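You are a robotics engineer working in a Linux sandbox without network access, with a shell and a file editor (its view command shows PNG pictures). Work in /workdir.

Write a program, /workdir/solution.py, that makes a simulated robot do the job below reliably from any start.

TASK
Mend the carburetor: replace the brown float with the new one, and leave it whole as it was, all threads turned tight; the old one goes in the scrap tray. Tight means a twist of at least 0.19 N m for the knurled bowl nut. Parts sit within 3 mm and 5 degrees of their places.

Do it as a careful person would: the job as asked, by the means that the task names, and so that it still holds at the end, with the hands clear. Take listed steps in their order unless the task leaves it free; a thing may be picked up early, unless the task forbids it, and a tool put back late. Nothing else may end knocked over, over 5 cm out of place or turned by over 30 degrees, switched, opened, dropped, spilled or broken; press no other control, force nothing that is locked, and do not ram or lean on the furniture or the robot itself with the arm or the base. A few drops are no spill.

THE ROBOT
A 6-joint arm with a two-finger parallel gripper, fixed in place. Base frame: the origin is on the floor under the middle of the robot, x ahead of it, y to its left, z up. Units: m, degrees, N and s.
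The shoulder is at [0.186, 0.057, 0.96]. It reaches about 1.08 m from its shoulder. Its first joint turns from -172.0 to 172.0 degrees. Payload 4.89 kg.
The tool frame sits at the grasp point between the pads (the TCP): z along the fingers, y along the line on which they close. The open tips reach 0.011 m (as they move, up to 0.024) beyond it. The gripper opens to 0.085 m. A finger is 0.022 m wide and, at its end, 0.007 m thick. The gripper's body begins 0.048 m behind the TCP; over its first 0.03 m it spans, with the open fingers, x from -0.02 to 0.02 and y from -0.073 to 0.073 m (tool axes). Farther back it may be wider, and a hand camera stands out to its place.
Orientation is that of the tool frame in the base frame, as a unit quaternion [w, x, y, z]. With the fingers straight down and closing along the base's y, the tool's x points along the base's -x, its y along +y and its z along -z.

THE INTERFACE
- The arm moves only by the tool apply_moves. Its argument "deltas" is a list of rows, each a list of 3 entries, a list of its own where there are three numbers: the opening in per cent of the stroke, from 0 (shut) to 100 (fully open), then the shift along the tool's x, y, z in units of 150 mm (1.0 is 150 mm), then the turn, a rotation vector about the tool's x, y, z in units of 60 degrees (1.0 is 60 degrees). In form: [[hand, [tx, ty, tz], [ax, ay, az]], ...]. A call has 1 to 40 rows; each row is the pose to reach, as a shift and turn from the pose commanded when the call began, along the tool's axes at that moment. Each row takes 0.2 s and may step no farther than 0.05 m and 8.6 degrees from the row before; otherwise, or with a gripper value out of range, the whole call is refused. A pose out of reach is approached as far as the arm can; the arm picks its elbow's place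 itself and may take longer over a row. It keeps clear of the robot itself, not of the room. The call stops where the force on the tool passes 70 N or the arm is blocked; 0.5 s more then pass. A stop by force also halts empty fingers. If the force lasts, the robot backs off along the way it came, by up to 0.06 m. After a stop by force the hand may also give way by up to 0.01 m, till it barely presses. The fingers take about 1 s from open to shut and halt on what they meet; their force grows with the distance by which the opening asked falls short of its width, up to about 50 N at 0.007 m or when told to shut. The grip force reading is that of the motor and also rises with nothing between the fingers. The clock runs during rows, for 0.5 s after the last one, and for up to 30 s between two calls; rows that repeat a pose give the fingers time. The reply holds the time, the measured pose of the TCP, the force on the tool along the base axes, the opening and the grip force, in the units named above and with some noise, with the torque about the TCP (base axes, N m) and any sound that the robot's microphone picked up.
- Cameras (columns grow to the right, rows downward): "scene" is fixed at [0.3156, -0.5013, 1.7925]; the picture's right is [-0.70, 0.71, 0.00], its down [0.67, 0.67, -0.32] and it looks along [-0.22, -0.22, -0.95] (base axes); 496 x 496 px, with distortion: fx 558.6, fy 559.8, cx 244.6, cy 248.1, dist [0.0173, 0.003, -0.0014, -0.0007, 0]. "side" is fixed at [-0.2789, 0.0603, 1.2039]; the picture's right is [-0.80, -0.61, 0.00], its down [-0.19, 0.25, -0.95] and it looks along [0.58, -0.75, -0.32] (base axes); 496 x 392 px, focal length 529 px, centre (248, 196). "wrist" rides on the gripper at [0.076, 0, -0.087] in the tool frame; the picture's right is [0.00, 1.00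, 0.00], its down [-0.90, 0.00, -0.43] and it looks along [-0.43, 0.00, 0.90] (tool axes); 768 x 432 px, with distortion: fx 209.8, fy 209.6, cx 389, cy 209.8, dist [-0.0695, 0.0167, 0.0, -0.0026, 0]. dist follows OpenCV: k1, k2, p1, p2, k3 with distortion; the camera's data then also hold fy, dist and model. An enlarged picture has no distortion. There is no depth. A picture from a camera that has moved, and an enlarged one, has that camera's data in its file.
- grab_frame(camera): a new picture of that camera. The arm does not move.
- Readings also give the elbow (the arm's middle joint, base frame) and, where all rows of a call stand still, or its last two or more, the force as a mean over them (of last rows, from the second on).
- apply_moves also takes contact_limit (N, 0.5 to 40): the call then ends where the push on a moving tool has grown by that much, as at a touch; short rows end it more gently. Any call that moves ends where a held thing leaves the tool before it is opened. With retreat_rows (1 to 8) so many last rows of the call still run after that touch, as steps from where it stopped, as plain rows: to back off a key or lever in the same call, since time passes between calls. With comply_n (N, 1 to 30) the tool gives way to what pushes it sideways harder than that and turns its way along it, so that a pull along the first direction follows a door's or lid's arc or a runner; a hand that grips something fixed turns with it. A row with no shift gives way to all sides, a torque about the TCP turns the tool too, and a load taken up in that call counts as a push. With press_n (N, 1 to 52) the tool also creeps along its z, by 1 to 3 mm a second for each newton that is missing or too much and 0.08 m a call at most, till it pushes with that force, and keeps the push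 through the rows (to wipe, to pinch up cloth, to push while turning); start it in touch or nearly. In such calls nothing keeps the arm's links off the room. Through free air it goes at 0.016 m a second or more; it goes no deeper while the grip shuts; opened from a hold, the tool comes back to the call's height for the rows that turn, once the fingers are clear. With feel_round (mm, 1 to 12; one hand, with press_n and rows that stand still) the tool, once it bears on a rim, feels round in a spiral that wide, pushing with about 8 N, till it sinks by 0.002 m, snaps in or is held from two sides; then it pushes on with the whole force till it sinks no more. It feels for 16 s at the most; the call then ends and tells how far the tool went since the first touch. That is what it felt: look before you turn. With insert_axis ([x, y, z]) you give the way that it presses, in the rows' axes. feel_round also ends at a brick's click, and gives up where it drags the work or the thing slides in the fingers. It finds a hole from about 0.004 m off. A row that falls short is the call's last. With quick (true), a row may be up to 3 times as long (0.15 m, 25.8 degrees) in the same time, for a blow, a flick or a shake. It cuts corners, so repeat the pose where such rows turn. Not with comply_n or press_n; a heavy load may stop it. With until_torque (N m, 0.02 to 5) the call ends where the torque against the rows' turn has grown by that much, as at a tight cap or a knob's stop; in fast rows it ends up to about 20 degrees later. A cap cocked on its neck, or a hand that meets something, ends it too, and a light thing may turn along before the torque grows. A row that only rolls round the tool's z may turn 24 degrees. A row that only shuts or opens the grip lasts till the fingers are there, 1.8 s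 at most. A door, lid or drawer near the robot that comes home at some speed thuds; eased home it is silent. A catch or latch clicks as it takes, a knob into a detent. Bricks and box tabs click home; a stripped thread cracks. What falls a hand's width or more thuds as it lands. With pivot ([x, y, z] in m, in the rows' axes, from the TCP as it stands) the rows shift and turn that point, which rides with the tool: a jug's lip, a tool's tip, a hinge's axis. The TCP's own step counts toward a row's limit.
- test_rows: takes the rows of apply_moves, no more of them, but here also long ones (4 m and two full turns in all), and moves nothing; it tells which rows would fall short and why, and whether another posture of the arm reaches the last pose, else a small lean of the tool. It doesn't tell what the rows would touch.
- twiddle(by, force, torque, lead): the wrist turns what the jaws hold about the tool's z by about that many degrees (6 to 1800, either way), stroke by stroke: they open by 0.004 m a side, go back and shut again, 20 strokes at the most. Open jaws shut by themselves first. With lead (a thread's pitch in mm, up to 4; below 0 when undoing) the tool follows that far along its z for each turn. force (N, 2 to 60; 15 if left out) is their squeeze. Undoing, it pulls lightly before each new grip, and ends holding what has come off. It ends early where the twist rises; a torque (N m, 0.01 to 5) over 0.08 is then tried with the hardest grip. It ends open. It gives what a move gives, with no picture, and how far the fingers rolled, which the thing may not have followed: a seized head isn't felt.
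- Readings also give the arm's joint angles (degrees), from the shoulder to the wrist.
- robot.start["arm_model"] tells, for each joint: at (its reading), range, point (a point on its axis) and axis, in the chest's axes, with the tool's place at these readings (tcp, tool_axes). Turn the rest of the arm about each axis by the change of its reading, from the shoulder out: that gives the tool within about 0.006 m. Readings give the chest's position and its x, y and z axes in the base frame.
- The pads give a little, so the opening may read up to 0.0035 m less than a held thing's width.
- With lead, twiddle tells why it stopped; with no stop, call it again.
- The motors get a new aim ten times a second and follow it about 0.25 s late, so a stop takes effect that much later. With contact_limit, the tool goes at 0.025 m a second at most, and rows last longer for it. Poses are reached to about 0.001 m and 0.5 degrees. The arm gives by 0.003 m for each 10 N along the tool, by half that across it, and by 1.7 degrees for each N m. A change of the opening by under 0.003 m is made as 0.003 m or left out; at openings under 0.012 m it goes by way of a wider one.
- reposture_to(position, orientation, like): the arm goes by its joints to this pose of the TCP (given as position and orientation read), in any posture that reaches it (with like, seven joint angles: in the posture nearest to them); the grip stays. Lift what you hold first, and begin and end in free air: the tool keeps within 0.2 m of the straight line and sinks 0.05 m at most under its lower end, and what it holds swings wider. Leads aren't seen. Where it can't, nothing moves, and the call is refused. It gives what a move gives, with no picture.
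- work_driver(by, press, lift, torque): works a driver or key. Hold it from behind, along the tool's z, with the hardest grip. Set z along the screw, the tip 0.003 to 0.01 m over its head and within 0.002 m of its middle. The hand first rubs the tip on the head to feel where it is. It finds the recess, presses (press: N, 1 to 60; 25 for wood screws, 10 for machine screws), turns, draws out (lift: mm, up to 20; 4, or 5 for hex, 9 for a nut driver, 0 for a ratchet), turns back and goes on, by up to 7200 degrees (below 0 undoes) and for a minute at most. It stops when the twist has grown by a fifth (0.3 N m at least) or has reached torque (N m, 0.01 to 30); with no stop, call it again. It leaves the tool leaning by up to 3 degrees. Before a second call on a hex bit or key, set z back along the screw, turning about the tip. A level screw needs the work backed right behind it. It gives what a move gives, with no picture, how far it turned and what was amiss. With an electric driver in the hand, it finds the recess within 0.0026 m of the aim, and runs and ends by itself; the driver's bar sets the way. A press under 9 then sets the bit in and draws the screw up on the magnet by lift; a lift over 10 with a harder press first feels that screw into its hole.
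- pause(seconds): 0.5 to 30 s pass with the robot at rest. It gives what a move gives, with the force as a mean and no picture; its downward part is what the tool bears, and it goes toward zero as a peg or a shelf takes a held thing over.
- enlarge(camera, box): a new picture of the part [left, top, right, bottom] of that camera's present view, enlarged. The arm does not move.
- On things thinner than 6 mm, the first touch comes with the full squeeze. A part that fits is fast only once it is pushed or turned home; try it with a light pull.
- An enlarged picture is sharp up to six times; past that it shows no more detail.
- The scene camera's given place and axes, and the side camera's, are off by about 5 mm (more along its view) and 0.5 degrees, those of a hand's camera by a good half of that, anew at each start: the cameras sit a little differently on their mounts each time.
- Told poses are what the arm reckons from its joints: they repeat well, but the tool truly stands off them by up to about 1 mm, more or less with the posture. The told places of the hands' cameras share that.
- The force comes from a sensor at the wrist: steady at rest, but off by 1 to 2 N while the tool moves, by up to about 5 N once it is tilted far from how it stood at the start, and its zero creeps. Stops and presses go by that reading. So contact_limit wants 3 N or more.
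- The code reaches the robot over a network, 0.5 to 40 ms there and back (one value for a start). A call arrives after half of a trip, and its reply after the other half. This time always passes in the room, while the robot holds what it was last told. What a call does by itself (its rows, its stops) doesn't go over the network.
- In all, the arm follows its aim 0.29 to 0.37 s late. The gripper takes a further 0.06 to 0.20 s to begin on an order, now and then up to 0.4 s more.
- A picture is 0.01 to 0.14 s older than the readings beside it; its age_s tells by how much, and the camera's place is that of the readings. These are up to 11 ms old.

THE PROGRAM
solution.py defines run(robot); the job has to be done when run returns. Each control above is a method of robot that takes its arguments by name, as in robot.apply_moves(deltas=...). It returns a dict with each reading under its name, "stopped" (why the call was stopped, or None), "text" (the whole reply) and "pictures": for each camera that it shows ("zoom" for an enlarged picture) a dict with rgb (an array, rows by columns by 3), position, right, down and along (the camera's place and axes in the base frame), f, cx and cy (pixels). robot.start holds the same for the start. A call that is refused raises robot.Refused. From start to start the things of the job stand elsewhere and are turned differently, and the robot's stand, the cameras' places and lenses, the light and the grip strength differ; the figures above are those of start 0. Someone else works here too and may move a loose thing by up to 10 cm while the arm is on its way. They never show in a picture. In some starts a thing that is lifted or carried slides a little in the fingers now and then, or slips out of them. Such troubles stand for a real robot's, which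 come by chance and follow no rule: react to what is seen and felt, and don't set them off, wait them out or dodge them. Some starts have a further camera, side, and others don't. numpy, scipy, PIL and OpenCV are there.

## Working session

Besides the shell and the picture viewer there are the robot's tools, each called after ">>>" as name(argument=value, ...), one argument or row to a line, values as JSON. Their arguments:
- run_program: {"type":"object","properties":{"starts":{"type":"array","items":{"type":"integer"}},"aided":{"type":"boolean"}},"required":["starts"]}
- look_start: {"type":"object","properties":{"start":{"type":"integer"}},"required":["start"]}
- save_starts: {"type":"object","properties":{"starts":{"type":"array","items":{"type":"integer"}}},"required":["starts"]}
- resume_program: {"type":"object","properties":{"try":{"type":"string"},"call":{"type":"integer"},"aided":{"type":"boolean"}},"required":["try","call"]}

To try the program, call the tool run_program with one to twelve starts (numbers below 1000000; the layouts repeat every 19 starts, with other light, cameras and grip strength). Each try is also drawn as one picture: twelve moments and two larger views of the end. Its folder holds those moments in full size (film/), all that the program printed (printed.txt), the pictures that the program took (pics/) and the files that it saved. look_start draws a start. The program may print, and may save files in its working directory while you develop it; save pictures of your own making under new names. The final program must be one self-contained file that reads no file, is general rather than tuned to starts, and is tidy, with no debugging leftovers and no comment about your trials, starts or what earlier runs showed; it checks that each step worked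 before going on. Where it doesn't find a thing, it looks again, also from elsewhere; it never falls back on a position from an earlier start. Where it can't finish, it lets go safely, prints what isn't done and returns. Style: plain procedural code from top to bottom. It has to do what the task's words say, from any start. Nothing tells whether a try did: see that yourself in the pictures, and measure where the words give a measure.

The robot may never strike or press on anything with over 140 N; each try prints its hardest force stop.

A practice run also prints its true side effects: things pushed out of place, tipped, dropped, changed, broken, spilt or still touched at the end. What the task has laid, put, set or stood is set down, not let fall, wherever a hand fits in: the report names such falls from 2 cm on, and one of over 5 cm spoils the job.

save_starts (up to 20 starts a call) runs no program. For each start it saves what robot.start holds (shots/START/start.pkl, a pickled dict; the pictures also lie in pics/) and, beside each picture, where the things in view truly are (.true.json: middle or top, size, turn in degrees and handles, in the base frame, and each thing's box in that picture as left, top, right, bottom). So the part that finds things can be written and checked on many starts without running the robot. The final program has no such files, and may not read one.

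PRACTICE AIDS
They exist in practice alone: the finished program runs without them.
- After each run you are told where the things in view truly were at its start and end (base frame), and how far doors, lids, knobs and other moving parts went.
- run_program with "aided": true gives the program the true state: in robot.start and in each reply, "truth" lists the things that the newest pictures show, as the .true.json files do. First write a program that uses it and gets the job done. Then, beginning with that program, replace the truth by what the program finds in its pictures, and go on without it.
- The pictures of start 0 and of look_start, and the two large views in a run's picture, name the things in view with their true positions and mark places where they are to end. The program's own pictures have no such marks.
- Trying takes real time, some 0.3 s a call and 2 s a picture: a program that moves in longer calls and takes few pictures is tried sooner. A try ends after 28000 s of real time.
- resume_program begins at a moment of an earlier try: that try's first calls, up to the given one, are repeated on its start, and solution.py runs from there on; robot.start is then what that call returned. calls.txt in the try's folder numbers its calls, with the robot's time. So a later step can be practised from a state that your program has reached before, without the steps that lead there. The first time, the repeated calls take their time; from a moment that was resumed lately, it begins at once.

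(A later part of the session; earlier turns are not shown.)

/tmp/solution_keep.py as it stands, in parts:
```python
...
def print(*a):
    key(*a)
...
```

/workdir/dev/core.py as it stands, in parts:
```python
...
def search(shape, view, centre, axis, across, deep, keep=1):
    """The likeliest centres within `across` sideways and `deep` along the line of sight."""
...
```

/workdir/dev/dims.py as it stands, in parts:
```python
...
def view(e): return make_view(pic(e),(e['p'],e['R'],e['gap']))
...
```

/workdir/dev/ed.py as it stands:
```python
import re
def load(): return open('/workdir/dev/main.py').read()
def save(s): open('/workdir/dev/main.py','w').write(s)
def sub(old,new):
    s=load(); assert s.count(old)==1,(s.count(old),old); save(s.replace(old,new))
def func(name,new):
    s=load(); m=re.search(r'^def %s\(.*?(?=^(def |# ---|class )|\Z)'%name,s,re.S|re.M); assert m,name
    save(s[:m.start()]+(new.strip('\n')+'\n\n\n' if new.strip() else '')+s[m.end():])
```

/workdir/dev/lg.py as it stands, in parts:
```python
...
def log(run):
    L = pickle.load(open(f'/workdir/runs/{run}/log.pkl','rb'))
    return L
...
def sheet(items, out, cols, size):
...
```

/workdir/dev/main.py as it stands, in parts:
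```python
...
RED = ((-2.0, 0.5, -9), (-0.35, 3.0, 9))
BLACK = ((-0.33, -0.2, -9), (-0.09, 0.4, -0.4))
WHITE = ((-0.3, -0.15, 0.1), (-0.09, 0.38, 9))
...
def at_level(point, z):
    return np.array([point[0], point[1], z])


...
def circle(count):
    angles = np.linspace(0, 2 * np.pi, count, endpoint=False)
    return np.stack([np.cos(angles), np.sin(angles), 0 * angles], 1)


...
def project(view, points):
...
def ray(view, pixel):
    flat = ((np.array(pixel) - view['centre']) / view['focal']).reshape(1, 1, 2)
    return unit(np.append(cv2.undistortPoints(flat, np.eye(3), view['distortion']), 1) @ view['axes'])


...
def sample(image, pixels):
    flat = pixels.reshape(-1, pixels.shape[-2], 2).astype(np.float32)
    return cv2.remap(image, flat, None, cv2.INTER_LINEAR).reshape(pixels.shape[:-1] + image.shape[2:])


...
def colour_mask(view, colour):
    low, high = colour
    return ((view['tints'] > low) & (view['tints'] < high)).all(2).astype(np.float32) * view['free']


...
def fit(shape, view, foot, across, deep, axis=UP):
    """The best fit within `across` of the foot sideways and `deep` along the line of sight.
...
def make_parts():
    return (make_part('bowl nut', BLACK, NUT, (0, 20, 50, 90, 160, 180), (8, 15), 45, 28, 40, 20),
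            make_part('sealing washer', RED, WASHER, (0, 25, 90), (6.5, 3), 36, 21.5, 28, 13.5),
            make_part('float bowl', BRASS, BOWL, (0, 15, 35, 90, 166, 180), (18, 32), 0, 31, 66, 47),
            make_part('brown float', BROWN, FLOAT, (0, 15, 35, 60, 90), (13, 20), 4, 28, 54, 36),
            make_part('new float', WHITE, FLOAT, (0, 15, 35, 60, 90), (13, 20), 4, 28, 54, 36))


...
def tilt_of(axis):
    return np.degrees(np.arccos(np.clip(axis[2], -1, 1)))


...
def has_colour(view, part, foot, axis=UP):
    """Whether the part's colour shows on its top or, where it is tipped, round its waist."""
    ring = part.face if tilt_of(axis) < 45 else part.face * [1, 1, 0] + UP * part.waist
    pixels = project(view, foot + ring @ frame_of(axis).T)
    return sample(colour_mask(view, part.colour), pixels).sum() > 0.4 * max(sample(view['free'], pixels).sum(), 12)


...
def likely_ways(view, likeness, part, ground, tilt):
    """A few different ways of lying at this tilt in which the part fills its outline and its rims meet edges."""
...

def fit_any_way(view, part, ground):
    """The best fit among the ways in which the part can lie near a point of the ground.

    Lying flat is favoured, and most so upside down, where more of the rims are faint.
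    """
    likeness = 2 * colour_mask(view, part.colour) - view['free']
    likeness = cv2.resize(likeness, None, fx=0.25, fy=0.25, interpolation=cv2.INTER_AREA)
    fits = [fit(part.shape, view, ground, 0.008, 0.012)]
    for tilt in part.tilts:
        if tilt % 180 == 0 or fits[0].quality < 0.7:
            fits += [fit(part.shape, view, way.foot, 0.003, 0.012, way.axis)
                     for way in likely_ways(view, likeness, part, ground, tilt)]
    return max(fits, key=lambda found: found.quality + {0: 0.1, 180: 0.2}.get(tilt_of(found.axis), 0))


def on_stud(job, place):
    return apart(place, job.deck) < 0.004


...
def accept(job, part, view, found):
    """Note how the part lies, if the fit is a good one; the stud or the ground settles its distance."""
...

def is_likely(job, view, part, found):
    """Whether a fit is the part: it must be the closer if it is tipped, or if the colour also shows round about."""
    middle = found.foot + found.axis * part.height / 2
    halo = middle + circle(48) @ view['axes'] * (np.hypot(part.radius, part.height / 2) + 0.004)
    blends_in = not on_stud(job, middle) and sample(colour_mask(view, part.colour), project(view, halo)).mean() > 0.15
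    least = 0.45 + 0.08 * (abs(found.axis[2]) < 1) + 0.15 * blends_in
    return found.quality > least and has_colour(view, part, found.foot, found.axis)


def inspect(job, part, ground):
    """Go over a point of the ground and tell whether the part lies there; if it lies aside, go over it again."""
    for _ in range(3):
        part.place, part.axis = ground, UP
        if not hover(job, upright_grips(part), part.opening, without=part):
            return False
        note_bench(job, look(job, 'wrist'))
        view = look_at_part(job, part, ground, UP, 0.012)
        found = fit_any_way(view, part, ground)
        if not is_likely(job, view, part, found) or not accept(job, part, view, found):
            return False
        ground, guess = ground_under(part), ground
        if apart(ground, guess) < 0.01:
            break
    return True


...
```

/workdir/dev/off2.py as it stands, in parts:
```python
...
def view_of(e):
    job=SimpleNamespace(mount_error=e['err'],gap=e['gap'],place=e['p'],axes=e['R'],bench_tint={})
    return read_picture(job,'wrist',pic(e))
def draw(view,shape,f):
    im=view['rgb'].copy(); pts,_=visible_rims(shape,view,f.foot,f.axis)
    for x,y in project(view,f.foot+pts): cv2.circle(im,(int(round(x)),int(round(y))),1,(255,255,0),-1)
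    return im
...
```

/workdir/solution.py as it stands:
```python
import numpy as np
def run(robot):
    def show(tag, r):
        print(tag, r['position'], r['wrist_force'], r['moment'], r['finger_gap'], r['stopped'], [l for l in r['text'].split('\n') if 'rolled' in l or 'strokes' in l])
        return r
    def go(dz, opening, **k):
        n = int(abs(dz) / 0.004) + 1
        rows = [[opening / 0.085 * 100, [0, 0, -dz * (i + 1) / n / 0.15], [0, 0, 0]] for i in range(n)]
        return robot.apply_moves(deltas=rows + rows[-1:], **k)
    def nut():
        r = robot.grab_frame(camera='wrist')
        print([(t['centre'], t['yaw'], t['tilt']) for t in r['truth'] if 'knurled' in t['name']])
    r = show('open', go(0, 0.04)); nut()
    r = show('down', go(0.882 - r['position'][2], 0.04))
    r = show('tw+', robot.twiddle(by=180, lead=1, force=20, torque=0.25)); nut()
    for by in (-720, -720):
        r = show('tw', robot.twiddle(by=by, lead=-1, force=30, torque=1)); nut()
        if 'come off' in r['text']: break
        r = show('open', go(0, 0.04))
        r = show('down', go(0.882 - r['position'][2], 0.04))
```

```bash
cd /workdir && python - <<'E'
import sys; sys.path.insert(0,'dev')
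from ed import *
sub("BLACK = ((-0.33, -0.2, -9), (-0.09, 0.4, -0.4))","BLACK = ((-0.33, -0.2, -9), (-0.09, 0.4, -0.15))")
func('is_likely','')
func('fit_any_way','''
def is_likely(job, view, part, found):
    """Whether a fit is the part: it must be the closer if it is tipped, or if the colour also shows round about."""
    middle, tipped = found.foot + found.axis * part.height / 2, abs(found.axis[2]) < 1
    halo = middle + circle(48) @ view['axes'] * (np.hypot(part.radius, part.height / 2) + 0.004)
    blend = 0 if on_stud(job, middle) else sample(colour_mask(view, part.colour), project(view, halo)).mean()
    close = found.quality > 0.45 + 0.08 * tipped + 0.15 * (blend > 0.15)
    return close and not (tipped and blend > 0.35) and has_colour(view, part, found.foot, found.axis)


def fit_any_way(job, view, part, ground):
    """The best likely fit among the ways in which the part can lie near a point of the ground, or None.

    Lying flat is favoured, and most so upside down, where more of the rims are faint.
    """
    likeness = 2 * colour_mask(view, part.colour) - view['free']
    likeness = cv2.resize(likeness, None, fx=0.25, fy=0.25, interpolation=cv2.INTER_AREA)
    fits = [fit(part.shape, view, ground, 0.008, 0.012)]
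    for tilt in part.tilts:
        if tilt % 180 == 0 or fits[0].quality < 0.7:
            fits += [fit(part.shape, view, way.foot, 0.003, 0.012, way.axis)
                     for way in likely_ways(view, likeness, part, ground, tilt)]
    return max((found for found in fits if is_likely(job, view, part, found)), default=None,
               key=lambda found: found.quality + {0: 0.1, 180: 0.2}.get(tilt_of(found.axis), 0))
''')
sub('''        found = fit_any_way(view, part, ground)
        if not is_likely(job, view, part, found) or not accept(job, part, view, found):
''','''        found = fit_any_way(job, view, part, ground)
        if not found or not accept(job, part, view, found):
''')
E
cat > dev/off4.py <<'E'
import sys, time, glob; sys.path.insert(0,'/workdir/dev')
from lg import log, pic, sheet
import main
from main import *
from off2 import view_of, draw
nut,washer,bowl,old,new=parts=make_parts()
NAMES={'bowl nut':'knurled bowl nut','sealing washer':'red sealing washer'}
for run in sys.argv[2:]:
    L=log(run); last=None
    deck=[at_level(t['centre'],0.808) for e in L for t in e['truth'] or [] if t['name']=='knurled bowl nut'][0]
    job=SimpleNamespace(deck=deck); count={}
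    for i,e in enumerate(L):
        if 'dist' in e['meta'] or e['cam']!='wrist' or '/inspect' not in e['tag'] or not e['truth']: continue
        part=[p for p in parts if e['tag'].endswith(p.name)][0]
        if sys.argv[1] not in part.name: continue
        ts=[t for t in e['truth'] if t['name']==NAMES.get(part.name,part.name)]
        v=view_of(e); t0=time.time()
        if not ts or not (abs(project(v,np.array(ts[0]['centre']))-[384,216])<[284,156]).all():
            r=ray(v,v['rgb'].shape[1::-1]/np.array(2)); g=v['origin']+r*(0.7405+part.height/2-v['origin'][2])/r[2]; g[2]=0.7405
            if ts and (abs(project(v,np.array(ts[0]['centre']))-[384,216])<[484,316]).all(): continue
            f=fit_any_way(job,v,part,g)
            print('FP' if f else 'ok',run,i,part.name,'absent', f and 'q %.2f tilt %.0f'%(f.quality,tilt_of(f.axis)),'%.1fs'%(time.time()-t0)); continue
        t=ts[0]; c=np.array(t['centre']); k=(part.name,tuple(t['centre'])); count[k]=count.get(k,0)+1
        if count[k]>3 or t['tilt']==0 and count[k]>1: continue
        ground=at_level(c+[0.003,-0.002,0],0.7405 if c[2]<0.78 else c[2]-part.height/2)
        f=fit_any_way(job,v,part,ground)
        tt=t['tilt'] if part in (nut,bowl) or t['tilt']<170 else 0
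        if not f: print('XX',run,i,part.name,'z %.3f'%c[2],t['tilt'],'none %.1fs'%(time.time()-t0)); continue
        print('  ' if abs(tilt_of(f.axis)-tt)<7 and np.linalg.norm(f.foot+f.axis*part.height/2-c)<0.006 else 'XX',run,i,part.name,'z %.3f'%c[2],t['tilt'],'-> %.0f q %.2f'%(tilt_of(f.axis),f.quality),((f.foot+f.axis*part.height/2-c)*1000).round(1),'%.1fs'%(time.time()-t0))
E
(python dev/off4.py '' 021_start0 021_start2 021_start4 022_start1 022_start13 022_start9 022_start17 > /tmp/o4_a.txt &  python dev/off4.py '' 022_start15 022_start12 022_start6 022_start14 022_start8 021_start5 > /tmp/o4_b.txt; wait); cat /tmp/o4_a.txt /tmp/o4_b.txt > /tmp/o4_after.txt; cut -c1-2 /tmp/o4_after.txt | sort | uniq -c; grep -E "^(XX|FP)" /tmp/o4_after.txt | cut -c1-150; awk '{print $NF}' /tmp/o4_after.txt | sort -n | tail -3
```

```text
    215   
      1 FP
      5 XX
    116 ok
XX 022_start15 160 bowl nut z 0.752 156 -> 22 q 0.73 [ 3.2  0.5 -9.8] 4.3s
XX 022_start15 162 bowl nut z 0.752 156 -> 22 q 0.73 [ 3.2  0.6 -9.1] 4.2s
FP 022_start14 80 new float absent q 0.72 tilt 56 5.5s
XX 022_start14 148 bowl nut z 0.848 8 -> 0 q 0.66 [ 1.   1.3 -2.6] 4.3s
XX 022_start14 170 bowl nut z 0.848 8 -> 0 q 0.75 [ 0.1  0.3 -1.7] 4.3s
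XX 022_start14 182 bowl nut z 0.848 8 -> 0 q 0.71 [0.9 0.9 1.8] 0.5s
8.6s
8.8s
9.4s
```

```bash
cd /workdir && sed -n 560,625p runs/022_start14/out.txt | cut -c1-170 | grep -v "test_rows"; python - <<'E'
import sys; sys.path.insert(0,'dev')
from lg import *
from main import *
from off2 import view_of, draw
nut,washer,bowl,old,new=make_parts()
L=log('022_start14'); e=L[80]; v=view_of(e); part=new
job=SimpleNamespace(deck=np.array([-0.02,-0.8755,0.808]))
r=ray(v,v['rgb'].shape[1::-1]/np.array(2)); g=v['origin']+r*(0.7405+part.height/2-v['origin'][2])/r[2]; g[2]=0.7405
f=fit_any_way(job,v,part,g); middle=f.foot+f.axis*0.01
halo = middle + circle(48) @ v['axes'] * (np.hypot(part.radius, part.height / 2) + 0.004)
print(middle, sample(colour_mask(v, part.colour), project(v, halo)).mean())
m=np.uint8(colour_mask(v,part.colour)*255)
sheet([(draw(v,new.shape,f),'80'),(np.dstack([m]*3),'mask')],'/tmp/m1.png',2,640)
E
```

```text
[229 624.4]   > take new float
[229 624.4]     > hover
[238 626.3]       apply_moves {} 3 position: [0.1254, -0.9445, 0.9106]; wrist_force: [-0.8, -0.4, -1.2]; moment: [0.02, -0.06, 0.02]; finger_gap: 0.054; gripper_force: 0.
[238 626.3]     < hover  lean 18 then 18 yaw -30 cost 9.6 point [123.5, -948.9, 750.4]
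[239 631.5]     apply_moves {'contact_limit': 8} 21 position: [0.1259, -0.9443, 0.8025]; wrist_force: [-0.5, -0.2, -0.7]; moment: [0.01, -0.02, 0.01]; finger_gap: 0.054; 
[240 635.0]     apply_moves {'contact_limit': 4} 14 position: [0.1259, -0.9444, 0.7676]; wrist_force: [-0.3, -0.2, -0.9]; moment: [0.01, 0.0, 0.02]; finger_gap: 0.054; gr
[240 635.0]     > measure new float
[241 635.0]       enlarge wrist pic 78
[241 635.0]       fit q 0.05 [123.9, -941.0, 752.0]
[241 635.0]     < measure new float  
[241 635.0]   KEY not taken new float 0.054
[241 635.0]   < take new float False 
[241 635.0]   > find new float
[242 636.9]     apply_moves {} 5 position: [0.126, -0.9441, 0.9102]; wrist_force: [-0.4, -0.5, -1.5]; moment: [0.01, 0.0, -0.01]; finger_gap: 0.054; gripper_force: 0.1
[243 637.9]     apply_moves {} 2 position: [0.126, -0.9441, 0.9099]; wrist_force: [-0.4, -0.4, -1.3]; mean force: [-0.37, -0.47, -1.35]; moment: [0.01, 0.0, -0.01]; finge
[243 637.9]     > inspect new float
[243 637.9]       > hover
[252 639.2]         apply_moves {} 2 position: [0.1261, -0.944, 0.9099]; wrist_force: [-0.4, -0.7, -1.2]; moment: [0.05, -0.04, 0.01]; finger_gap: 0.054; gripper_force: 0
[252 639.2]       < hover  lean 18 then 18 yaw -30 cost 9.6 point [123.5, -948.9, 750.4]
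[253 639.2]       grab_frame wrist pic 79
[254 639.2]       enlarge wrist pic 80
[254 639.2]       > accept new float
[254 639.2]       KEY measure off new float [20.6, -125.2, 25.4] q 0.72 tilt 56 head -86 true ([139.0, -875.0, 750.0], 0, True)
[254 639.2]       < accept new float True q 0.72 tilt 56 head -86 true ([139.0, -875.0, 750.0], 0, True) place [159.0, -991.8, 769.7] free-place [0.0, 0.0, 0.0] ERR [20.6
[254 639.2]       > hover
[263 645.9]         apply_moves {} 4 position: [0.1615, -0.9917, 0.911]; wrist_force: [-0.4, -1.0, -2.1]; moment: [-0.05, 0.01, 0.03]; finger_gap: 0.054; gripper_force: 0
[263 645.9]       < hover  lean 30 then 30 yaw -15 cost 15.3 point [159.6, -1000.2, 764.3]
[264 645.9]       grab_frame wrist pic 81
[265 645.9]       enlarge wrist pic 82
[265 645.9]     < inspect new float False 
[266 645.9]     grab_frame wrist pic 83
[266 645.9]     > inspect new float
[266 645.9]       > hover
[268 653.7]         apply_moves {} 7 position: [-0.0198, -0.8757, 0.9101]; wrist_force: [-0.1, -0.4, 0.5]; moment: [0.07, 0.0, -0.04]; finger_gap: 0.054; gripper_force: 0
[268 653.7]       < hover  lean 0 then 0 yaw 0 cost 0.0 point [-20.0, -875.5, 822.4]
[269 653.7]       grab_frame wrist pic 84
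[270 653.7]       enlarge wrist pic 85
[270 653.7]     < inspect new float False 
[271 653.7]     grab_frame scene pic 86
[271 653.7]     > inspect new float
[271 653.7]       > hover
[ 0.16  -0.997  0.78 ] 0.020833334
```

View /tmp/m1.png

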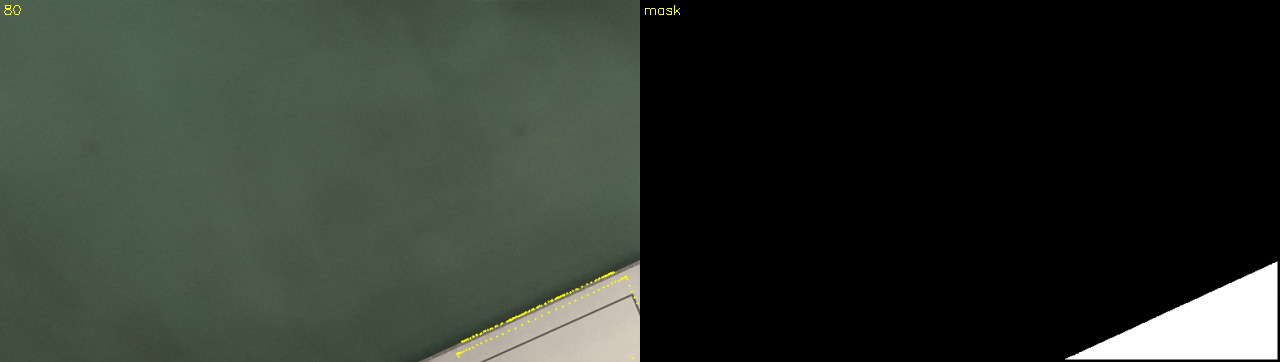

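```bash
cd /workdir && cp dev/main.py dev/main_v3.py && cat dev/main.py dev/wrap.py dev/h3.py > solution.py && python -c "import ast;ast.parse(open('solution.py').read())"
```

```text
(no output)
```

>>> run_program(
  starts=[21,22,23,24,25,26,27,28,29,30,31,32],
  aided=true,
)

```text
start 21: the program ran to its end; ended at 484 s after 357 calls; force stops 0; side effects: none; picture: runs/026_start21/film.png
truly, at the start (base frame, m): new float middle [0.9, -0.073, 0.75], turned 72.0 degrees; float bowl middle [0.875, -0.22, 0.826], turned -90.0 degrees; knurled bowl nut middle [0.875, -0.22, 0.854], turned -90.0 degrees; scrap tray top [0.754, -0.083, 0.744], turned 31.0 degrees
truly, at the end (base frame, m): new float middle [0.9, -0.073, 0.75], turned 72.0 degrees; float bowl middle [0.875, -0.22, 0.826], turned -90.0 degrees; red sealing washer middle [0.875, -0.22, 0.845], turned -90.0 degrees; knurled bowl nut middle [-0.365, 1.268, 0.012], turned -35.0 degrees; scrap tray top [0.754, -0.083, 0.744], turned 31.0 degrees; scrap tray middle [0.754, -0.083, 0.755], turned 31.0 degrees; carburetor parts board middle [0.865, -0.415, 0.752], turned -90.0 degrees; carburetor leaflet middle [1.146, -0.266, 0.873], turned -99.0 degrees
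48: apply_moves heard: thud
48: The bowl nut slipped out of the fingers.
49: pause heard: thud
51: dropped bowl nut row 0 from [-51.1, -0.1, 77.5] to [-369.6, -179.6, -487.0] tilt 70 fresh True
51: no hover
52: apply_moves heard: thud, thud
57: measure off bowl nut [1230.1, -1513.3, 748.0] q 0.56 tilt 91 head 78 true ([-365.0, 1268.0, 12.0], 59, True)
353: Stopped: the bowl nut was not found. Not done: open the carburetor, scrap the brown float, fit the new float, close the carburetor, tighten the bowl nut.
calls 357 tests 172 pics 111 clock 484.1 real 937 cpu 122 nut yaw -35.0

start 22: the program ran to its end; ended at 1274 s after 660 calls; force stops 0; side effects: none; picture: runs/026_start22/film.png
truly, at the start (base frame, m): new float middle [0.883, -0.028, 0.75], turned -57.0 degrees; float bowl middle [0.775, -0.07, 0.826], turned -90.0 degrees; knurled bowl nut middle [0.775, -0.07, 0.854], turned -90.0 degrees; scrap tray top [0.775, 0.19, 0.744], turned -90.0 degrees; short parallel middle [0.365, -0.42, 0.748], turned 180.0 degrees; short parallel middle [0.315, -0.42, 0.748], turned 180.0 degrees; strap clamp middle [0.343, -0.495, 0.745], turned 180.0 degrees; blue-topped workpiece middle [0.34, -0.325, 0.75], turned 180.0 degrees; strap clamp middle [0.343, -0.543, 0.745], turned 180.0 degrees; tall step block middle [0.385, -0.595, 0.762], turned 180.0 degrees; tall step block middle [0.305, -0.595, 0.762], turned 180.0 degrees
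truly, at the end (base frame, m): new float middle [0.775, -0.07, 0.822], turned -50.0 degrees; float bowl middle [0.775, -0.07, 0.826], turned 76.0 degrees; red sealing washer middle [0.775, -0.07, 0.845], turned -94.0 degrees; knurled bowl nut middle [0.775, -0.07, 0.854], turned -53.0 degrees; brown float middle [0.776, 0.188, 0.754], turned -69.0 degrees; scrap tray top [0.775, 0.19, 0.744], turned -90.0 degrees; carburetor parts board middle [0.765, -0.265, 0.752], turned -90.0 degrees; scrap tray middle [0.775, 0.19, 0.755], turned -90.0 degrees
236: The float bowl slipped out of the fingers.
239: dropped float bowl row 2 from [-5.6, 34.1, 94.0] to [-108.3, 186.7, -50.0] tilt 180 fresh True
239: no hover
369: measure off float bowl [-0.9, -3.1, 0.6] q 0.85 tilt 90 head -102 true ([649.0, -150.0, 766.0], 90, True)
403: recovered float bowl in 182 calls
418: apply_moves heard: thud
418: The sealing washer slipped out of the fingers.
421: dropped sealing washer row 5 from [0.2, 0.4, 87.4] to [-102.3, 57.7, -67.0] tilt 0 fresh True
421: no hover
451: recovered sealing washer in 48 calls
466: apply_moves heard: thud
466: The bowl nut slipped out of the fingers.
469: dropped bowl nut row 4 from [-1.7, -0.1, 91.4] to [-204.3, 13.7, -61.0] tilt 180 fresh True
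469: no hover
606: recovered bowl nut in 155 calls
655: The carburetor is mended.
calls 660 tests 93 pics 196 clock 1274.1 real 1691 cpu 150 nut yaw -53.0

start 23: the program ran to its end; ended at 972 s after 472 calls; force stops 0; side effects: none; picture: runs/026_start23/film.png
truly, at the start (base frame, m): new float middle [0.669, 0.035, 0.75], turned -4.0 degrees; float bowl middle [0.775, -0.17, 0.826], turned -90.0 degrees; knurled bowl nut middle [0.775, -0.17, 0.854], turned -90.0 degrees; scrap tray top [0.775, 0.09, 0.744], turned -90.0 degrees
truly, at the end (base frame, m): new float middle [0.775, -0.17, 0.822], turned -9.0 degrees; float bowl middle [0.775, -0.171, 0.826], turned 43.0 degrees; red sealing washer middle [0.775, -0.17, 0.845], turned 133.0 degrees; knurled bowl nut middle [0.775, -0.17, 0.854], turned -171.0 degrees; brown float middle [0.776, 0.091, 0.754], turned 142.0 degrees; scrap tray top [0.775, 0.09, 0.744], turned -90.0 degrees; carburetor parts board middle [0.765, -0.365, 0.752], turned -90.0 degrees; scrap tray middle [0.775, 0.09, 0.755], turned -90.0 degrees; carburetor leaflet middle [1.004, -0.106, 0.873], turned -101.0 degrees
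256: no hover
287: recovered new float in 49 calls
302: apply_moves heard: thud
302: The float bowl slipped out of the fingers.
305: dropped float bowl row 4 from [-16.7, 1.9, 94.5] to [-73.4, 6.2, -50.2] tilt 0 fresh True
305: no hover
336: recovered float bowl in 49 calls
351: The sealing washer slipped out of the fingers.
354: dropped sealing washer row 9 from [-1.7, 8.4, 87.2] to [108.6, 110.2, -67.2] tilt 180 fresh True
354: no hover
384: recovered sealing washer in 48 calls
397: The bowl nut slipped out of the fingers.
400: dropped bowl nut row 1 from [-70.7, -0.7, 25.7] to [-70.4, -0.8, -61.2] tilt 0 fresh True
400: no hover
425: recovered bowl nut in 41 calls
467: The carburetor is mended.
calls 472 tests 67 pics 150 clock 971.5 real 1313 cpu 98 nut yaw -171.0

start 24: the program ran to its end; ended at 533 s after 235 calls; force stops 0; side effects: none; picture: runs/026_start24/film.png
truly, at the start (base frame, m): new float middle [0.711, -0.023, 0.75], turned 172.0 degrees; float bowl middle [0.825, -0.17, 0.826], turned -90.0 degrees; knurled bowl nut middle [0.825, -0.17, 0.854], turned -90.0 degrees; scrap tray top [0.825, 0.09, 0.744], turned -90.0 degrees; blue-topped workpiece middle [0.39, -0.425, 0.75], turned 180.0 degrees; short parallel middle [0.415, -0.52, 0.748], turned 180.0 degrees; short parallel middle [0.365, -0.52, 0.748], turned 180.0 degrees; carburetor parts board middle [0.815, -0.365, 0.752], turned -90.0 degrees
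truly, at the end (base frame, m): new float middle [0.711, -0.023, 0.75], turned 172.0 degrees; float bowl middle [0.825, -0.17, 0.826], turned -90.0 degrees; red sealing washer middle [0.825, -0.17, 0.845], turned -90.0 degrees; knurled bowl nut middle [0.819, -0.169, 0.755], turned -58.0 degrees; scrap tray top [0.825, 0.09, 0.744], turned -90.0 degrees; carburetor parts board middle [0.815, -0.365, 0.752], turned -90.0 degrees; scrap tray middle [0.825, 0.09, 0.755], turned -90.0 degrees; carburetor leaflet middle [1.123, -0.191, 0.873], turned -77.0 degrees
49: apply_moves heard: thud
49: The bowl nut slipped out of the fingers.
52: dropped bowl nut row 2 from [-86.3, 0.0, 21.4] to [-6.2, 1.1, -53.0] tilt 180 fresh True
52: no hover
231: Stopped: the bowl nut was not found. Not done: open the carburetor, scrap the brown float, fit the new float, close the carburetor, tighten the bowl nut.
calls 235 tests 52 pics 109 clock 533.0 real 954 cpu 127 nut yaw -58.0

start 25: the program ran to its end; ended at 1236 s after 686 calls; force stops 0; side effects: none; picture: runs/026_start25/film.png
truly, at the start (base frame, m): new float middle [0.089, -0.857, 0.75], turned 98.0 degrees; float bowl middle [-0.02, -0.825, 0.826], turned 180.0 degrees; knurled bowl nut middle [-0.02, -0.825, 0.854], turned 180.0 degrees; scrap tray top [0.24, -0.825, 0.744], turned 180.0 degrees
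truly, at the end (base frame, m): new float middle [-0.021, -0.825, 0.822], turned 72.0 degrees; float bowl middle [-0.02, -0.826, 0.826], turned 151.0 degrees; red sealing washer middle [-0.02, -0.826, 0.845], turned -117.0 degrees; knurled bowl nut middle [-0.02, -0.825, 0.854], turned 78.0 degrees; brown float middle [0.235, -0.819, 0.754], turned 114.0 degrees; scrap tray top [0.236, -0.818, 0.744], turned -174.0 degrees; carburetor parts board middle [-0.215, -0.815, 0.752], turned 180.0 degrees; scrap tray middle [0.236, -0.818, 0.755], turned -174.0 degrees
434: no hover
488: measure off bowl nut [-4.6, -0.8, -0.1] q 0.45 tilt 180 head -90 true ([2.0, -708.0, 753.0], 90, True)
493: MISSED bowl nut measure bowl nut q 0.43 tilt 180 head -90 true ([2.0, -708.0, 753.0], 90, True)
493: not taken bowl nut 0.0405
499: measure off bowl nut [-5.2, -0.5, -1.1] q 0.65 tilt 92 head 9 true ([2.0, -708.0, 753.0], 90, True)
504: measure off bowl nut [-6.0, -0.4, -1.2] q 0.78 tilt 91 head 9 true ([2.0, -708.0, 753.0], 90, True)
506: measure off bowl nut [-5.0, -0.3, -0.2] q 0.72 tilt 91 head 10 true ([2.0, -708.0, 752.0], 90, True)
511: held tilt bowl nut 178 believed 1
521: measure off bowl nut [0.7, 0.1, -4.2] q 0.78 tilt 180 head -90 true ([69.0, -732.0, 751.0], 178, False)
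526: measure off bowl nut [0.7, 0.4, -4.2] q 0.90 tilt 180 head -90 true ([69.0, -732.0, 751.0], 178, False)
545: measure off bowl nut [-4.7, -1.5, -1.1] q 0.64 tilt 92 head 23 true ([-26.0, -704.0, 753.0], 90, True)
550: measure off bowl nut [-4.9, -1.8, -1.2] q 0.78 tilt 91 head 23 true ([-26.0, -704.0, 753.0], 90, True)
552: measure off bowl nut [-4.1, -1.7, -0.2] q 0.75 tilt 91 head 24 true ([-26.0, -704.0, 752.0], 90, True)
557: held tilt bowl nut 178 believed 1
639: recovered bowl nut in 223 calls
681: The carburetor is mended.
calls 686 tests 126 pics 199 clock 1236.2 real 1595 cpu 120 nut yaw 78.0

start 26: the program ran to its end; ended at 1018 s after 513 calls; force stops 0; side effects: none; picture: runs/026_start26/film.png
truly, at the start (base frame, m): new float middle [0.105, -0.64, 0.75], turned 63.0 degrees; float bowl middle [-0.02, -0.775, 0.826], turned -180.0 degrees; knurled bowl nut middle [-0.02, -0.775, 0.854], turned -180.0 degrees; scrap tray top [0.109, -0.82, 0.744], turned -179.0 degrees; tall flange nut middle [0.361, -0.731, 0.754], turned -180.0 degrees; tall flange nut middle [0.417, -0.731, 0.754], turned -180.0 degrees; tall flange nut middle [0.473, -0.731, 0.754], turned -180.0 degrees; tall flange nut middle [0.529, -0.731, 0.754], turned -180.0 degrees
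truly, at the end (base frame, m): new float middle [-0.019, -0.775, 0.822], turned 31.0 degrees; float bowl middle [-0.02, -0.775, 0.826], turned -143.0 degrees; red sealing washer middle [-0.02, -0.775, 0.845], turned 109.0 degrees; knurled bowl nut middle [-0.02, -0.775, 0.854], turned 29.0 degrees; brown float middle [0.109, -0.82, 0.754], turned -132.0 degrees; scrap tray top [0.109, -0.82, 0.744], turned -179.0 degrees; scrap tray middle [0.109, -0.82, 0.755], turned -179.0 degrees; carburetor parts board middle [-0.215, -0.765, 0.752], turned -180.0 degrees
292: not down float bowl high [-0.2, -0.4, 19.5] [ 0.1  0.6 -0.3]
302: recovered float bowl in 57 calls
307: measure off sealing washer [0.0, 0.2, 2.5] q 0.99 tilt 13 head 64 true ([-3.0, -680.0, 741.0], 0, True)
321: The sealing washer slipped out of the fingers.
324: dropped sealing washer row 3 from [0.4, 0.3, 87.6] to [42.9, 55.4, -67.3] tilt 180 fresh True
324: no hover
330: measure off sealing washer [6.7, -39.1, 102.0] q 0.56 tilt 23 head -120 true ([23.0, -720.0, 741.0], 180, True)
346: not taken sealing washer 0.0278
352: measure off sealing washer [1.0, -0.2, -0.3] q 0.89 tilt 0 head 0 true ([30.0, -723.0, 742.0], 174, False)
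357: measure off sealing washer [0.6, -0.5, -0.3] q 0.99 tilt 0 head 0 true ([30.0, -723.0, 742.0], 174, False)
371: recovered sealing washer in 69 calls
384: The bowl nut slipped out of the fingers.
387: dropped bowl nut row 2 from [-1.4, 55.9, 43.6] to [41.9, 54.4, -61.3] tilt 180 fresh True
387: no hover
472: recovered bowl nut in 101 calls
508: The carburetor is mended.
calls 513 tests 96 pics 161 clock 1017.8 real 1415 cpu 124 nut yaw 29.0

start 27: the program ran to its end; ended at 982 s after 506 calls; force stops 0; side effects: none; picture: runs/026_start27/film.png
truly, at the start (base frame, m): new float middle [0.754, -0.194, 0.75], turned 155.0 degrees; float bowl middle [0.875, -0.22, 0.826], turned -90.0 degrees; knurled bowl nut middle [0.875, -0.22, 0.854], turned -90.0 degrees; scrap tray top [0.916, -0.079, 0.744], turned -99.0 degrees; blue-topped workpiece middle [0.44, -0.475, 0.75], turned 180.0 degrees
truly, at the end (base frame, m): new float middle [0.875, -0.22, 0.822], turned 166.0 degrees; float bowl middle [0.875, -0.22, 0.826], turned -11.0 degrees; red sealing washer middle [0.875, -0.22, 0.845], turned -53.0 degrees; knurled bowl nut middle [0.875, -0.22, 0.854], turned -159.0 degrees; brown float middle [0.914, -0.079, 0.754], turned 7.0 degrees; scrap tray top [0.915, -0.079, 0.744], turned -99.0 degrees; scrap tray middle [0.915, -0.079, 0.755], turned -99.0 degrees; carburetor parts board middle [0.865, -0.415, 0.752], turned -90.0 degrees
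302: no hover
327: not down float bowl high [0.4, -0.5, 5.8] [0.1 0.3 0.8]
337: recovered float bowl in 68 calls
352: The sealing washer slipped out of the fingers.
355: dropped sealing washer row 6 from [-0.8, 0.1, 88.2] to [-9.8, 13.4, 32.7] tilt 0 fresh True
355: no hover
369: not taken sealing washer 0.028
379: not taken sealing washer 0.028
389: not taken sealing washer 0.028
408: not down sealing washer high [0.9, -0.2, 7.0] [ 0.8 -0.7  0. ]
418: recovered sealing washer in 81 calls
433: The bowl nut slipped out of the fingers.
436: dropped bowl nut row 0 from [-53.6, -29.0, 63.1] to [-86.8, -48.6, -61.3] tilt 0 fresh True
436: no hover
465: recovered bowl nut in 47 calls
501: The carburetor is mended.
calls 506 tests 74 pics 157 clock 981.7 real 1377 cpu 99 nut yaw -159.0

start 28: the program ran to its end; ended at 477 s after 220 calls; force stops 0; side effects: none; picture: runs/026_start28/film.png
truly, at the start (base frame, m): new float middle [0.791, 0.064, 0.75], turned -23.0 degrees; float bowl middle [0.825, -0.07, 0.826], turned -90.0 degrees; knurled bowl nut middle [0.825, -0.07, 0.854], turned -90.0 degrees; scrap tray top [0.825, 0.19, 0.744], turned -90.0 degrees
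truly, at the end (base frame, m): new float middle [0.791, 0.064, 0.75], turned -23.0 degrees; float bowl middle [0.825, -0.07, 0.826], turned -90.0 degrees; red sealing washer middle [0.825, -0.07, 0.845], turned -90.0 degrees; knurled bowl nut middle [0.415, 1.589, 0.087], turned -92.0 degrees; scrap tray top [0.825, 0.19, 0.744], turned -90.0 degrees; carburetor parts board middle [0.815, -0.265, 0.752], turned -90.0 degrees; scrap tray middle [0.825, 0.19, 0.755], turned -90.0 degrees
48: apply_moves heard: thud
48: The bowl nut slipped out of the fingers.
49: pause heard: thud, thud, thud, thud
51: dropped bowl nut row 1 from [-80.1, 0.2, 35.5] to [-410.2, 1659.7, -721.2] tilt 90 fresh True
51: no hover
216: Stopped: the bowl nut was not found. Not done: open the carburetor, scrap the brown float, fit the new float, close the carburetor, tighten the bowl nut.
calls 220 tests 47 pics 103 clock 477.4 real 889 cpu 121 nut yaw -92.0

start 29: the program ran to its end; ended at 1164 s after 606 calls; force stops 0; side effects: none; picture: runs/026_start29/film.png
truly, at the start (base frame, m): new float middle [0.7, 0.0, 0.75], turned -46.0 degrees; float bowl middle [0.875, -0.12, 0.826], turned -90.0 degrees; knurled bowl nut middle [0.875, -0.12, 0.854], turned -90.0 degrees; scrap tray top [0.875, 0.14, 0.744], turned -90.0 degrees; blue-topped workpiece middle [0.44, -0.375, 0.75], turned 180.0 degrees; short parallel middle [0.465, -0.47, 0.748], turned 180.0 degrees; short parallel middle [0.415, -0.47, 0.748], turned 180.0 degrees; strap clamp middle [0.443, -0.545, 0.745], turned 180.0 degrees; strap clamp middle [0.443, -0.593, 0.745], turned 180.0 degrees
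truly, at the end (base frame, m): new float middle [0.875, -0.12, 0.822], turned -44.0 degrees; float bowl middle [0.875, -0.121, 0.826], turned -163.0 degrees; red sealing washer middle [0.874, -0.12, 0.845], turned -157.0 degrees; knurled bowl nut middle [0.875, -0.12, 0.854], turned -170.0 degrees; brown float middle [0.874, 0.138, 0.754], turned -36.0 degrees; scrap tray top [0.875, 0.14, 0.744], turned -90.0 degrees; carburetor parts board middle [0.865, -0.315, 0.752], turned -90.0 degrees; scrap tray middle [0.875, 0.14, 0.755], turned -90.0 degrees; carburetor leaflet middle [1.153, -0.184, 0.873], turned -104.0 degrees
382: not taken new float 0.0541
413: recovered new float in 58 calls
428: The float bowl slipped out of the fingers.
431: dropped float bowl row 1 from [-62.1, -37.2, 68.8] to [-103.6, -58.2, -49.8] tilt 0 fresh True
431: no hover
462: recovered float bowl in 49 calls
477: apply_moves heard: thud
477: The sealing washer slipped out of the fingers.
480: dropped sealing washer row 5 from [-0.2, 0.4, 86.9] to [-184.6, 67.8, -66.8] tilt 0 fresh True
480: no hover
516: recovered sealing washer in 54 calls
529: The bowl nut slipped out of the fingers.
532: dropped bowl nut row 1 from [-11.4, 133.9, 2.7] to [-11.6, 133.8, -60.8] tilt 0 fresh True
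532: no hover
557: recovered bowl nut in 41 calls
601: The carburetor is mended.
calls 606 tests 87 pics 187 clock 1163.9 real 1597 cpu 135 nut yaw -170.0

start 30: the program ran to its end; ended at 1063 s after 523 calls; force stops 0; side effects: none; picture: runs/026_start30/film.png
truly, at the start (base frame, m): new float middle [0.934, 0.009, 0.75], turned 177.0 degrees; float bowl middle [0.875, -0.12, 0.826], turned -90.0 degrees; knurled bowl nut middle [0.875, -0.12, 0.854], turned -90.0 degrees; scrap tray top [0.875, 0.14, 0.744], turned -90.0 degrees
truly, at the end (base frame, m): new float middle [0.874, -0.12, 0.822], turned -94.0 degrees; float bowl middle [0.875, -0.12, 0.826], turned -66.0 degrees; red sealing washer middle [0.875, -0.12, 0.845], turned -76.0 degrees; knurled bowl nut middle [0.875, -0.12, 0.854], turned -89.0 degrees; brown float middle [0.874, 0.138, 0.754], turned -155.0 degrees; scrap tray top [0.875, 0.14, 0.744], turned -90.0 degrees; carburetor parts board middle [0.865, -0.315, 0.752], turned -90.0 degrees; scrap tray middle [0.875, 0.14, 0.755], turned -90.0 degrees
258: no hover
289: recovered new float in 49 calls
306: The float bowl slipped out of the fingers.
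309: dropped float bowl row 1 from [-88.2, -86.9, 6.6] to [-87.9, -89.0, -51.0] tilt 0 fresh True
309: no hover
329: not down float bowl high [1.1, 0.2, 19.2] [-1.7  0.4 -1.5]
339: recovered float bowl in 50 calls
352: The sealing washer slipped out of the fingers.
355: dropped sealing washer row 1 from [-104.9, 56.1, -1.1] to [-105.9, 56.0, -68.0] tilt 0 fresh True
355: no hover
380: recovered sealing washer in 41 calls
395: The bowl nut slipped out of the fingers.
398: dropped bowl nut row 1 from [-0.9, 0.7, 90.4] to [-70.9, 21.0, -62.0] tilt 180 fresh True
398: no hover
469: recovered bowl nut in 89 calls
518: The carburetor is mended.
calls 523 tests 71 pics 159 clock 1063.0 real 1473 cpu 96 nut yaw -89.0

start 31: the program ran to its end; ended at 564 s after 254 calls; force stops 0; side effects: none; picture: runs/026_start31/film.png
truly, at the start (base frame, m): new float middle [0.797, 0.079, 0.75], turned 134.0 degrees; float bowl middle [0.775, -0.07, 0.826], turned -90.0 degrees; knurled bowl nut middle [0.775, -0.07, 0.854], turned -90.0 degrees; scrap tray top [0.775, 0.19, 0.744], turned -90.0 degrees
truly, at the end (base frame, m): new float middle [0.797, 0.079, 0.75], turned 134.0 degrees; float bowl middle [0.776, -0.068, 0.834], turned -89.0 degrees; red sealing washer middle [0.669, -0.107, 0.741], turned -38.0 degrees; knurled bowl nut middle [0.672, -0.008, 0.747], turned -167.0 degrees; scrap tray top [0.775, 0.19, 0.744], turned -90.0 degrees; carburetor parts board middle [0.765, -0.265, 0.752], turned -90.0 degrees; scrap tray middle [0.775, 0.19, 0.755], turned -90.0 degrees; carburetor leaflet middle [1.016, -0.095, 0.873], turned -85.0 degrees
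48: The bowl nut slipped out of the fingers.
51: dropped bowl nut row 1 from [-79.7, -0.3, 36.6] to [-127.1, 432.9, -54.8] tilt 90 fresh True
51: no hover
107: recovered bowl nut in 83 calls
121: The sealing washer slipped out of the fingers.
124: dropped sealing washer row 5 from [-116.7, -26.4, -0.5] to [-106.1, -36.1, -66.8] tilt 0 fresh True
124: no hover
134: recovered sealing washer in 27 calls
147: The float bowl slipped out of the fingers.
150: dropped float bowl row 1 from [0.1, 0.0, 94.2] to [0.9, 2.9, 26.2] tilt 6 fresh True
150: no hover
250: Stopped: the float bowl was not found. Not done: open the carburetor, scrap the brown float, fit the new float, close the carburetor, tighten the bowl nut.
calls 254 tests 46 pics 105 clock 563.8 real 1037 cpu 159 nut yaw -167.0

start 32: the program ran to its end; ended at 1428 s after 723 calls; force stops 0; side effects: none; picture: runs/026_start32/film.png
truly, at the start (base frame, m): new float middle [0.703, 0.015, 0.75], turned -138.0 degrees; float bowl middle [0.825, -0.17, 0.826], turned -90.0 degrees; knurled bowl nut middle [0.825, -0.17, 0.854], turned -90.0 degrees; scrap tray top [0.825, 0.09, 0.744], turned -90.0 degrees; blue-topped workpiece middle [0.39, -0.425, 0.75], turned 180.0 degrees; short parallel middle [0.365, -0.52, 0.748], turned 180.0 degrees; short parallel middle [0.415, -0.52, 0.748], turned 180.0 degrees; strap clamp middle [0.393, -0.595, 0.745], turned 180.0 degrees
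truly, at the end (base frame, m): new float middle [0.825, -0.17, 0.822], turned -148.0 degrees; float bowl middle [0.825, -0.17, 0.826], turned -58.0 degrees; red sealing washer middle [0.824, -0.17, 0.845], turned -73.0 degrees; knurled bowl nut middle [0.825, -0.17, 0.854], turned 59.0 degrees; brown float middle [0.825, 0.088, 0.754], turned -99.0 degrees; scrap tray top [0.825, 0.09, 0.744], turned -90.0 degrees; carburetor parts board middle [0.815, -0.365, 0.752], turned -90.0 degrees; scrap tray middle [0.825, 0.09, 0.755], turned -90.0 degrees
528: dropped new float row 1 from [-121.7, 184.8, 3.4] to [-122.5, 184.1, -58.0] tilt 0 fresh True
528: no hover
554: recovered new float in 42 calls
569: The float bowl slipped out of the fingers.
572: dropped float bowl row 0 from [-1.9, 67.1, 75.5] to [-18.5, 100.1, -50.0] tilt 0 fresh True
572: no hover
603: recovered float bowl in 49 calls
616: The sealing washer slipped out of the fingers.
619: dropped sealing washer row 1 from [-106.7, -2.0, -0.8] to [-106.5, -1.9, -67.0] tilt 0 fresh True
619: no hover
644: recovered sealing washer in 41 calls
657: The bowl nut slipped out of the fingers.
660: dropped bowl nut row 1 from [-101.2, 61.9, 3.5] to [-101.5, 61.1, -61.0] tilt 0 fresh True
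660: no hover
685: recovered bowl nut in 41 calls
718: The carburetor is mended.
calls 723 tests 110 pics 214 clock 1428.0 real 1877 cpu 174 nut yaw 59.0
```

```bash
cd /workdir && python - <<'E'
import re,glob,numpy as np,sys
sys.path.insert(0,'dev')
from lg import log
NAMES={'bowl nut':'knurled bowl nut','sealing washer':'red sealing washer'}
n=0
for f in sorted(glob.glob('runs/0*/out.txt')):
    L=open(f).read().split('\n'); n+=1
    for i,l in enumerate(L):
        if 'left the tool' in l:
            m=re.search(r'^\[(\d+) (\S+)\].*apply_moves (\{.*?\}) (\d+) position: \[(.*?)\].*stopped in row (\d+)',l)
            if not m: print(f,l[:200]); continue
            name=[re.search(r'The (.*) slipped',x)[1] for x in L[i:i+4] if 'slipped' in x]
            name=name[0] if name else '?'
            call=int(m[1]); G=log(f.split('/')[1])
            deck=[np.array(t['centre'])*[1,1,0]+[0,0,0.808] for e in G for t in e['truth'] or [] if t['name']=='knurled bowl nut'][0]
            after=[t for e in G if int(e['tag'].split()[0])>call for t in e['truth'] or [] if t['name']==NAMES.get(name,name)]
            p=np.array([float(x) for x in m[5].split(',')])
            print(f[5:-8],call,name,m[3],'row',m[6],'of',m[4],'tcp',((p-deck)*1000).round(),'->',after and (((np.array(after[0]['centre'])-deck)*1000).round(),after[0]['tilt']))
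print(n)
E
```

```text
runs/014_start10/out.txt move | clock: 231.0; position: [0.7459, -0.1014, 0.794]; orientation: [0.008, 0.073, 0.997, -0.001]; wrist_force: [0.1, 0.6, 1.1]; moment: [-0.08, 0.0, 0.02]; finger_gap: 0.0201; gripper_force: 0.0; j
016_start16 50 bowl nut {} row 10 of 20 tcp [-61. -38. 102.] -> (array([ 325., -207., -801.]), 180)
017_start10 235 bowl nut {} row 5 of 7 tcp [-37.   0.  91.] -> (array([-119.,   13.,  -61.]), 180)
017_start15 179 float bowl {} row 3 of 3 tcp [-192.   -3.    7.] -> (array([-189.,  -14.,  -50.]), 0)
017_start15 248 bowl nut {} row 3 of 3 tcp [-117.  -26.    4.] -> (array([-122.,  -45.,  -55.]), 90)
017_start16 183 float bowl {} row 7 of 17 tcp [-73. -48.  62.] -> (array([-130.,  -75.,  -50.]), 0)
017_start7 231 sealing washer {} row 6 of 11 tcp [24. 85. 18.] -> (array([ 35., 125., -67.]), 0)
020_start1 234 ? {} row 2 of 2 tcp [ 67. -46.  11.] -> []
020_start14 364 float bowl {} row 3 of 3 tcp [-97. 125.  14.] -> (array([-131.,  138.,  -50.]), 180)
020_start7 308 bowl nut {} row 13 of 27 tcp [ -6. 115.   9.] -> (array([-15., 125., -61.]), 0)
021_start4 118 float bowl {} row 14 of 31 tcp [-12. 112.  15.] -> (array([-59., 151., -50.]), 180)
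022_start10 45 bowl nut {} row 2 of 2 tcp [ 0.  0. 92.] -> (array([ 0.,  0., 52.]), 0)
022_start15 136 sealing washer {} row 7 of 7 tcp [-108.  -57.   -0.] -> (array([-97., -49., -67.]), 0)
026_start26 345 ? {} row 2 of 2 tcp [ 46.  63. -41.] -> []
026_start27 282 float bowl {} row 3 of 3 tcp [-168.  -51.    7.] -> (array([-171.,  -42.,  -50.]), 0)
026_start29 69 bowl nut {} row 4 of 4 tcp [-68.  12.  36.] -> (array([-54.,  11., -61.]), 180)
026_start29 111 bowl nut {} row 6 of 17 tcp [-114.   -6.    3.] -> (array([-305.,  -75.,  -55.]), 90)
026_start29 249 float bowl {} row 4 of 4 tcp [-84.  17.  35.] -> (array([-77.,  14., -50.]), 180)
026_start32 166 bowl nut {} row 5 of 18 tcp [-34.  84.   0.] -> (array([-18., 100., -55.]), 90)
026_start32 228 bowl nut {} row 13 of 13 tcp [-123.  -14.    1.] -> (array([-152.,  -25.,  -61.]), 180)
74
```

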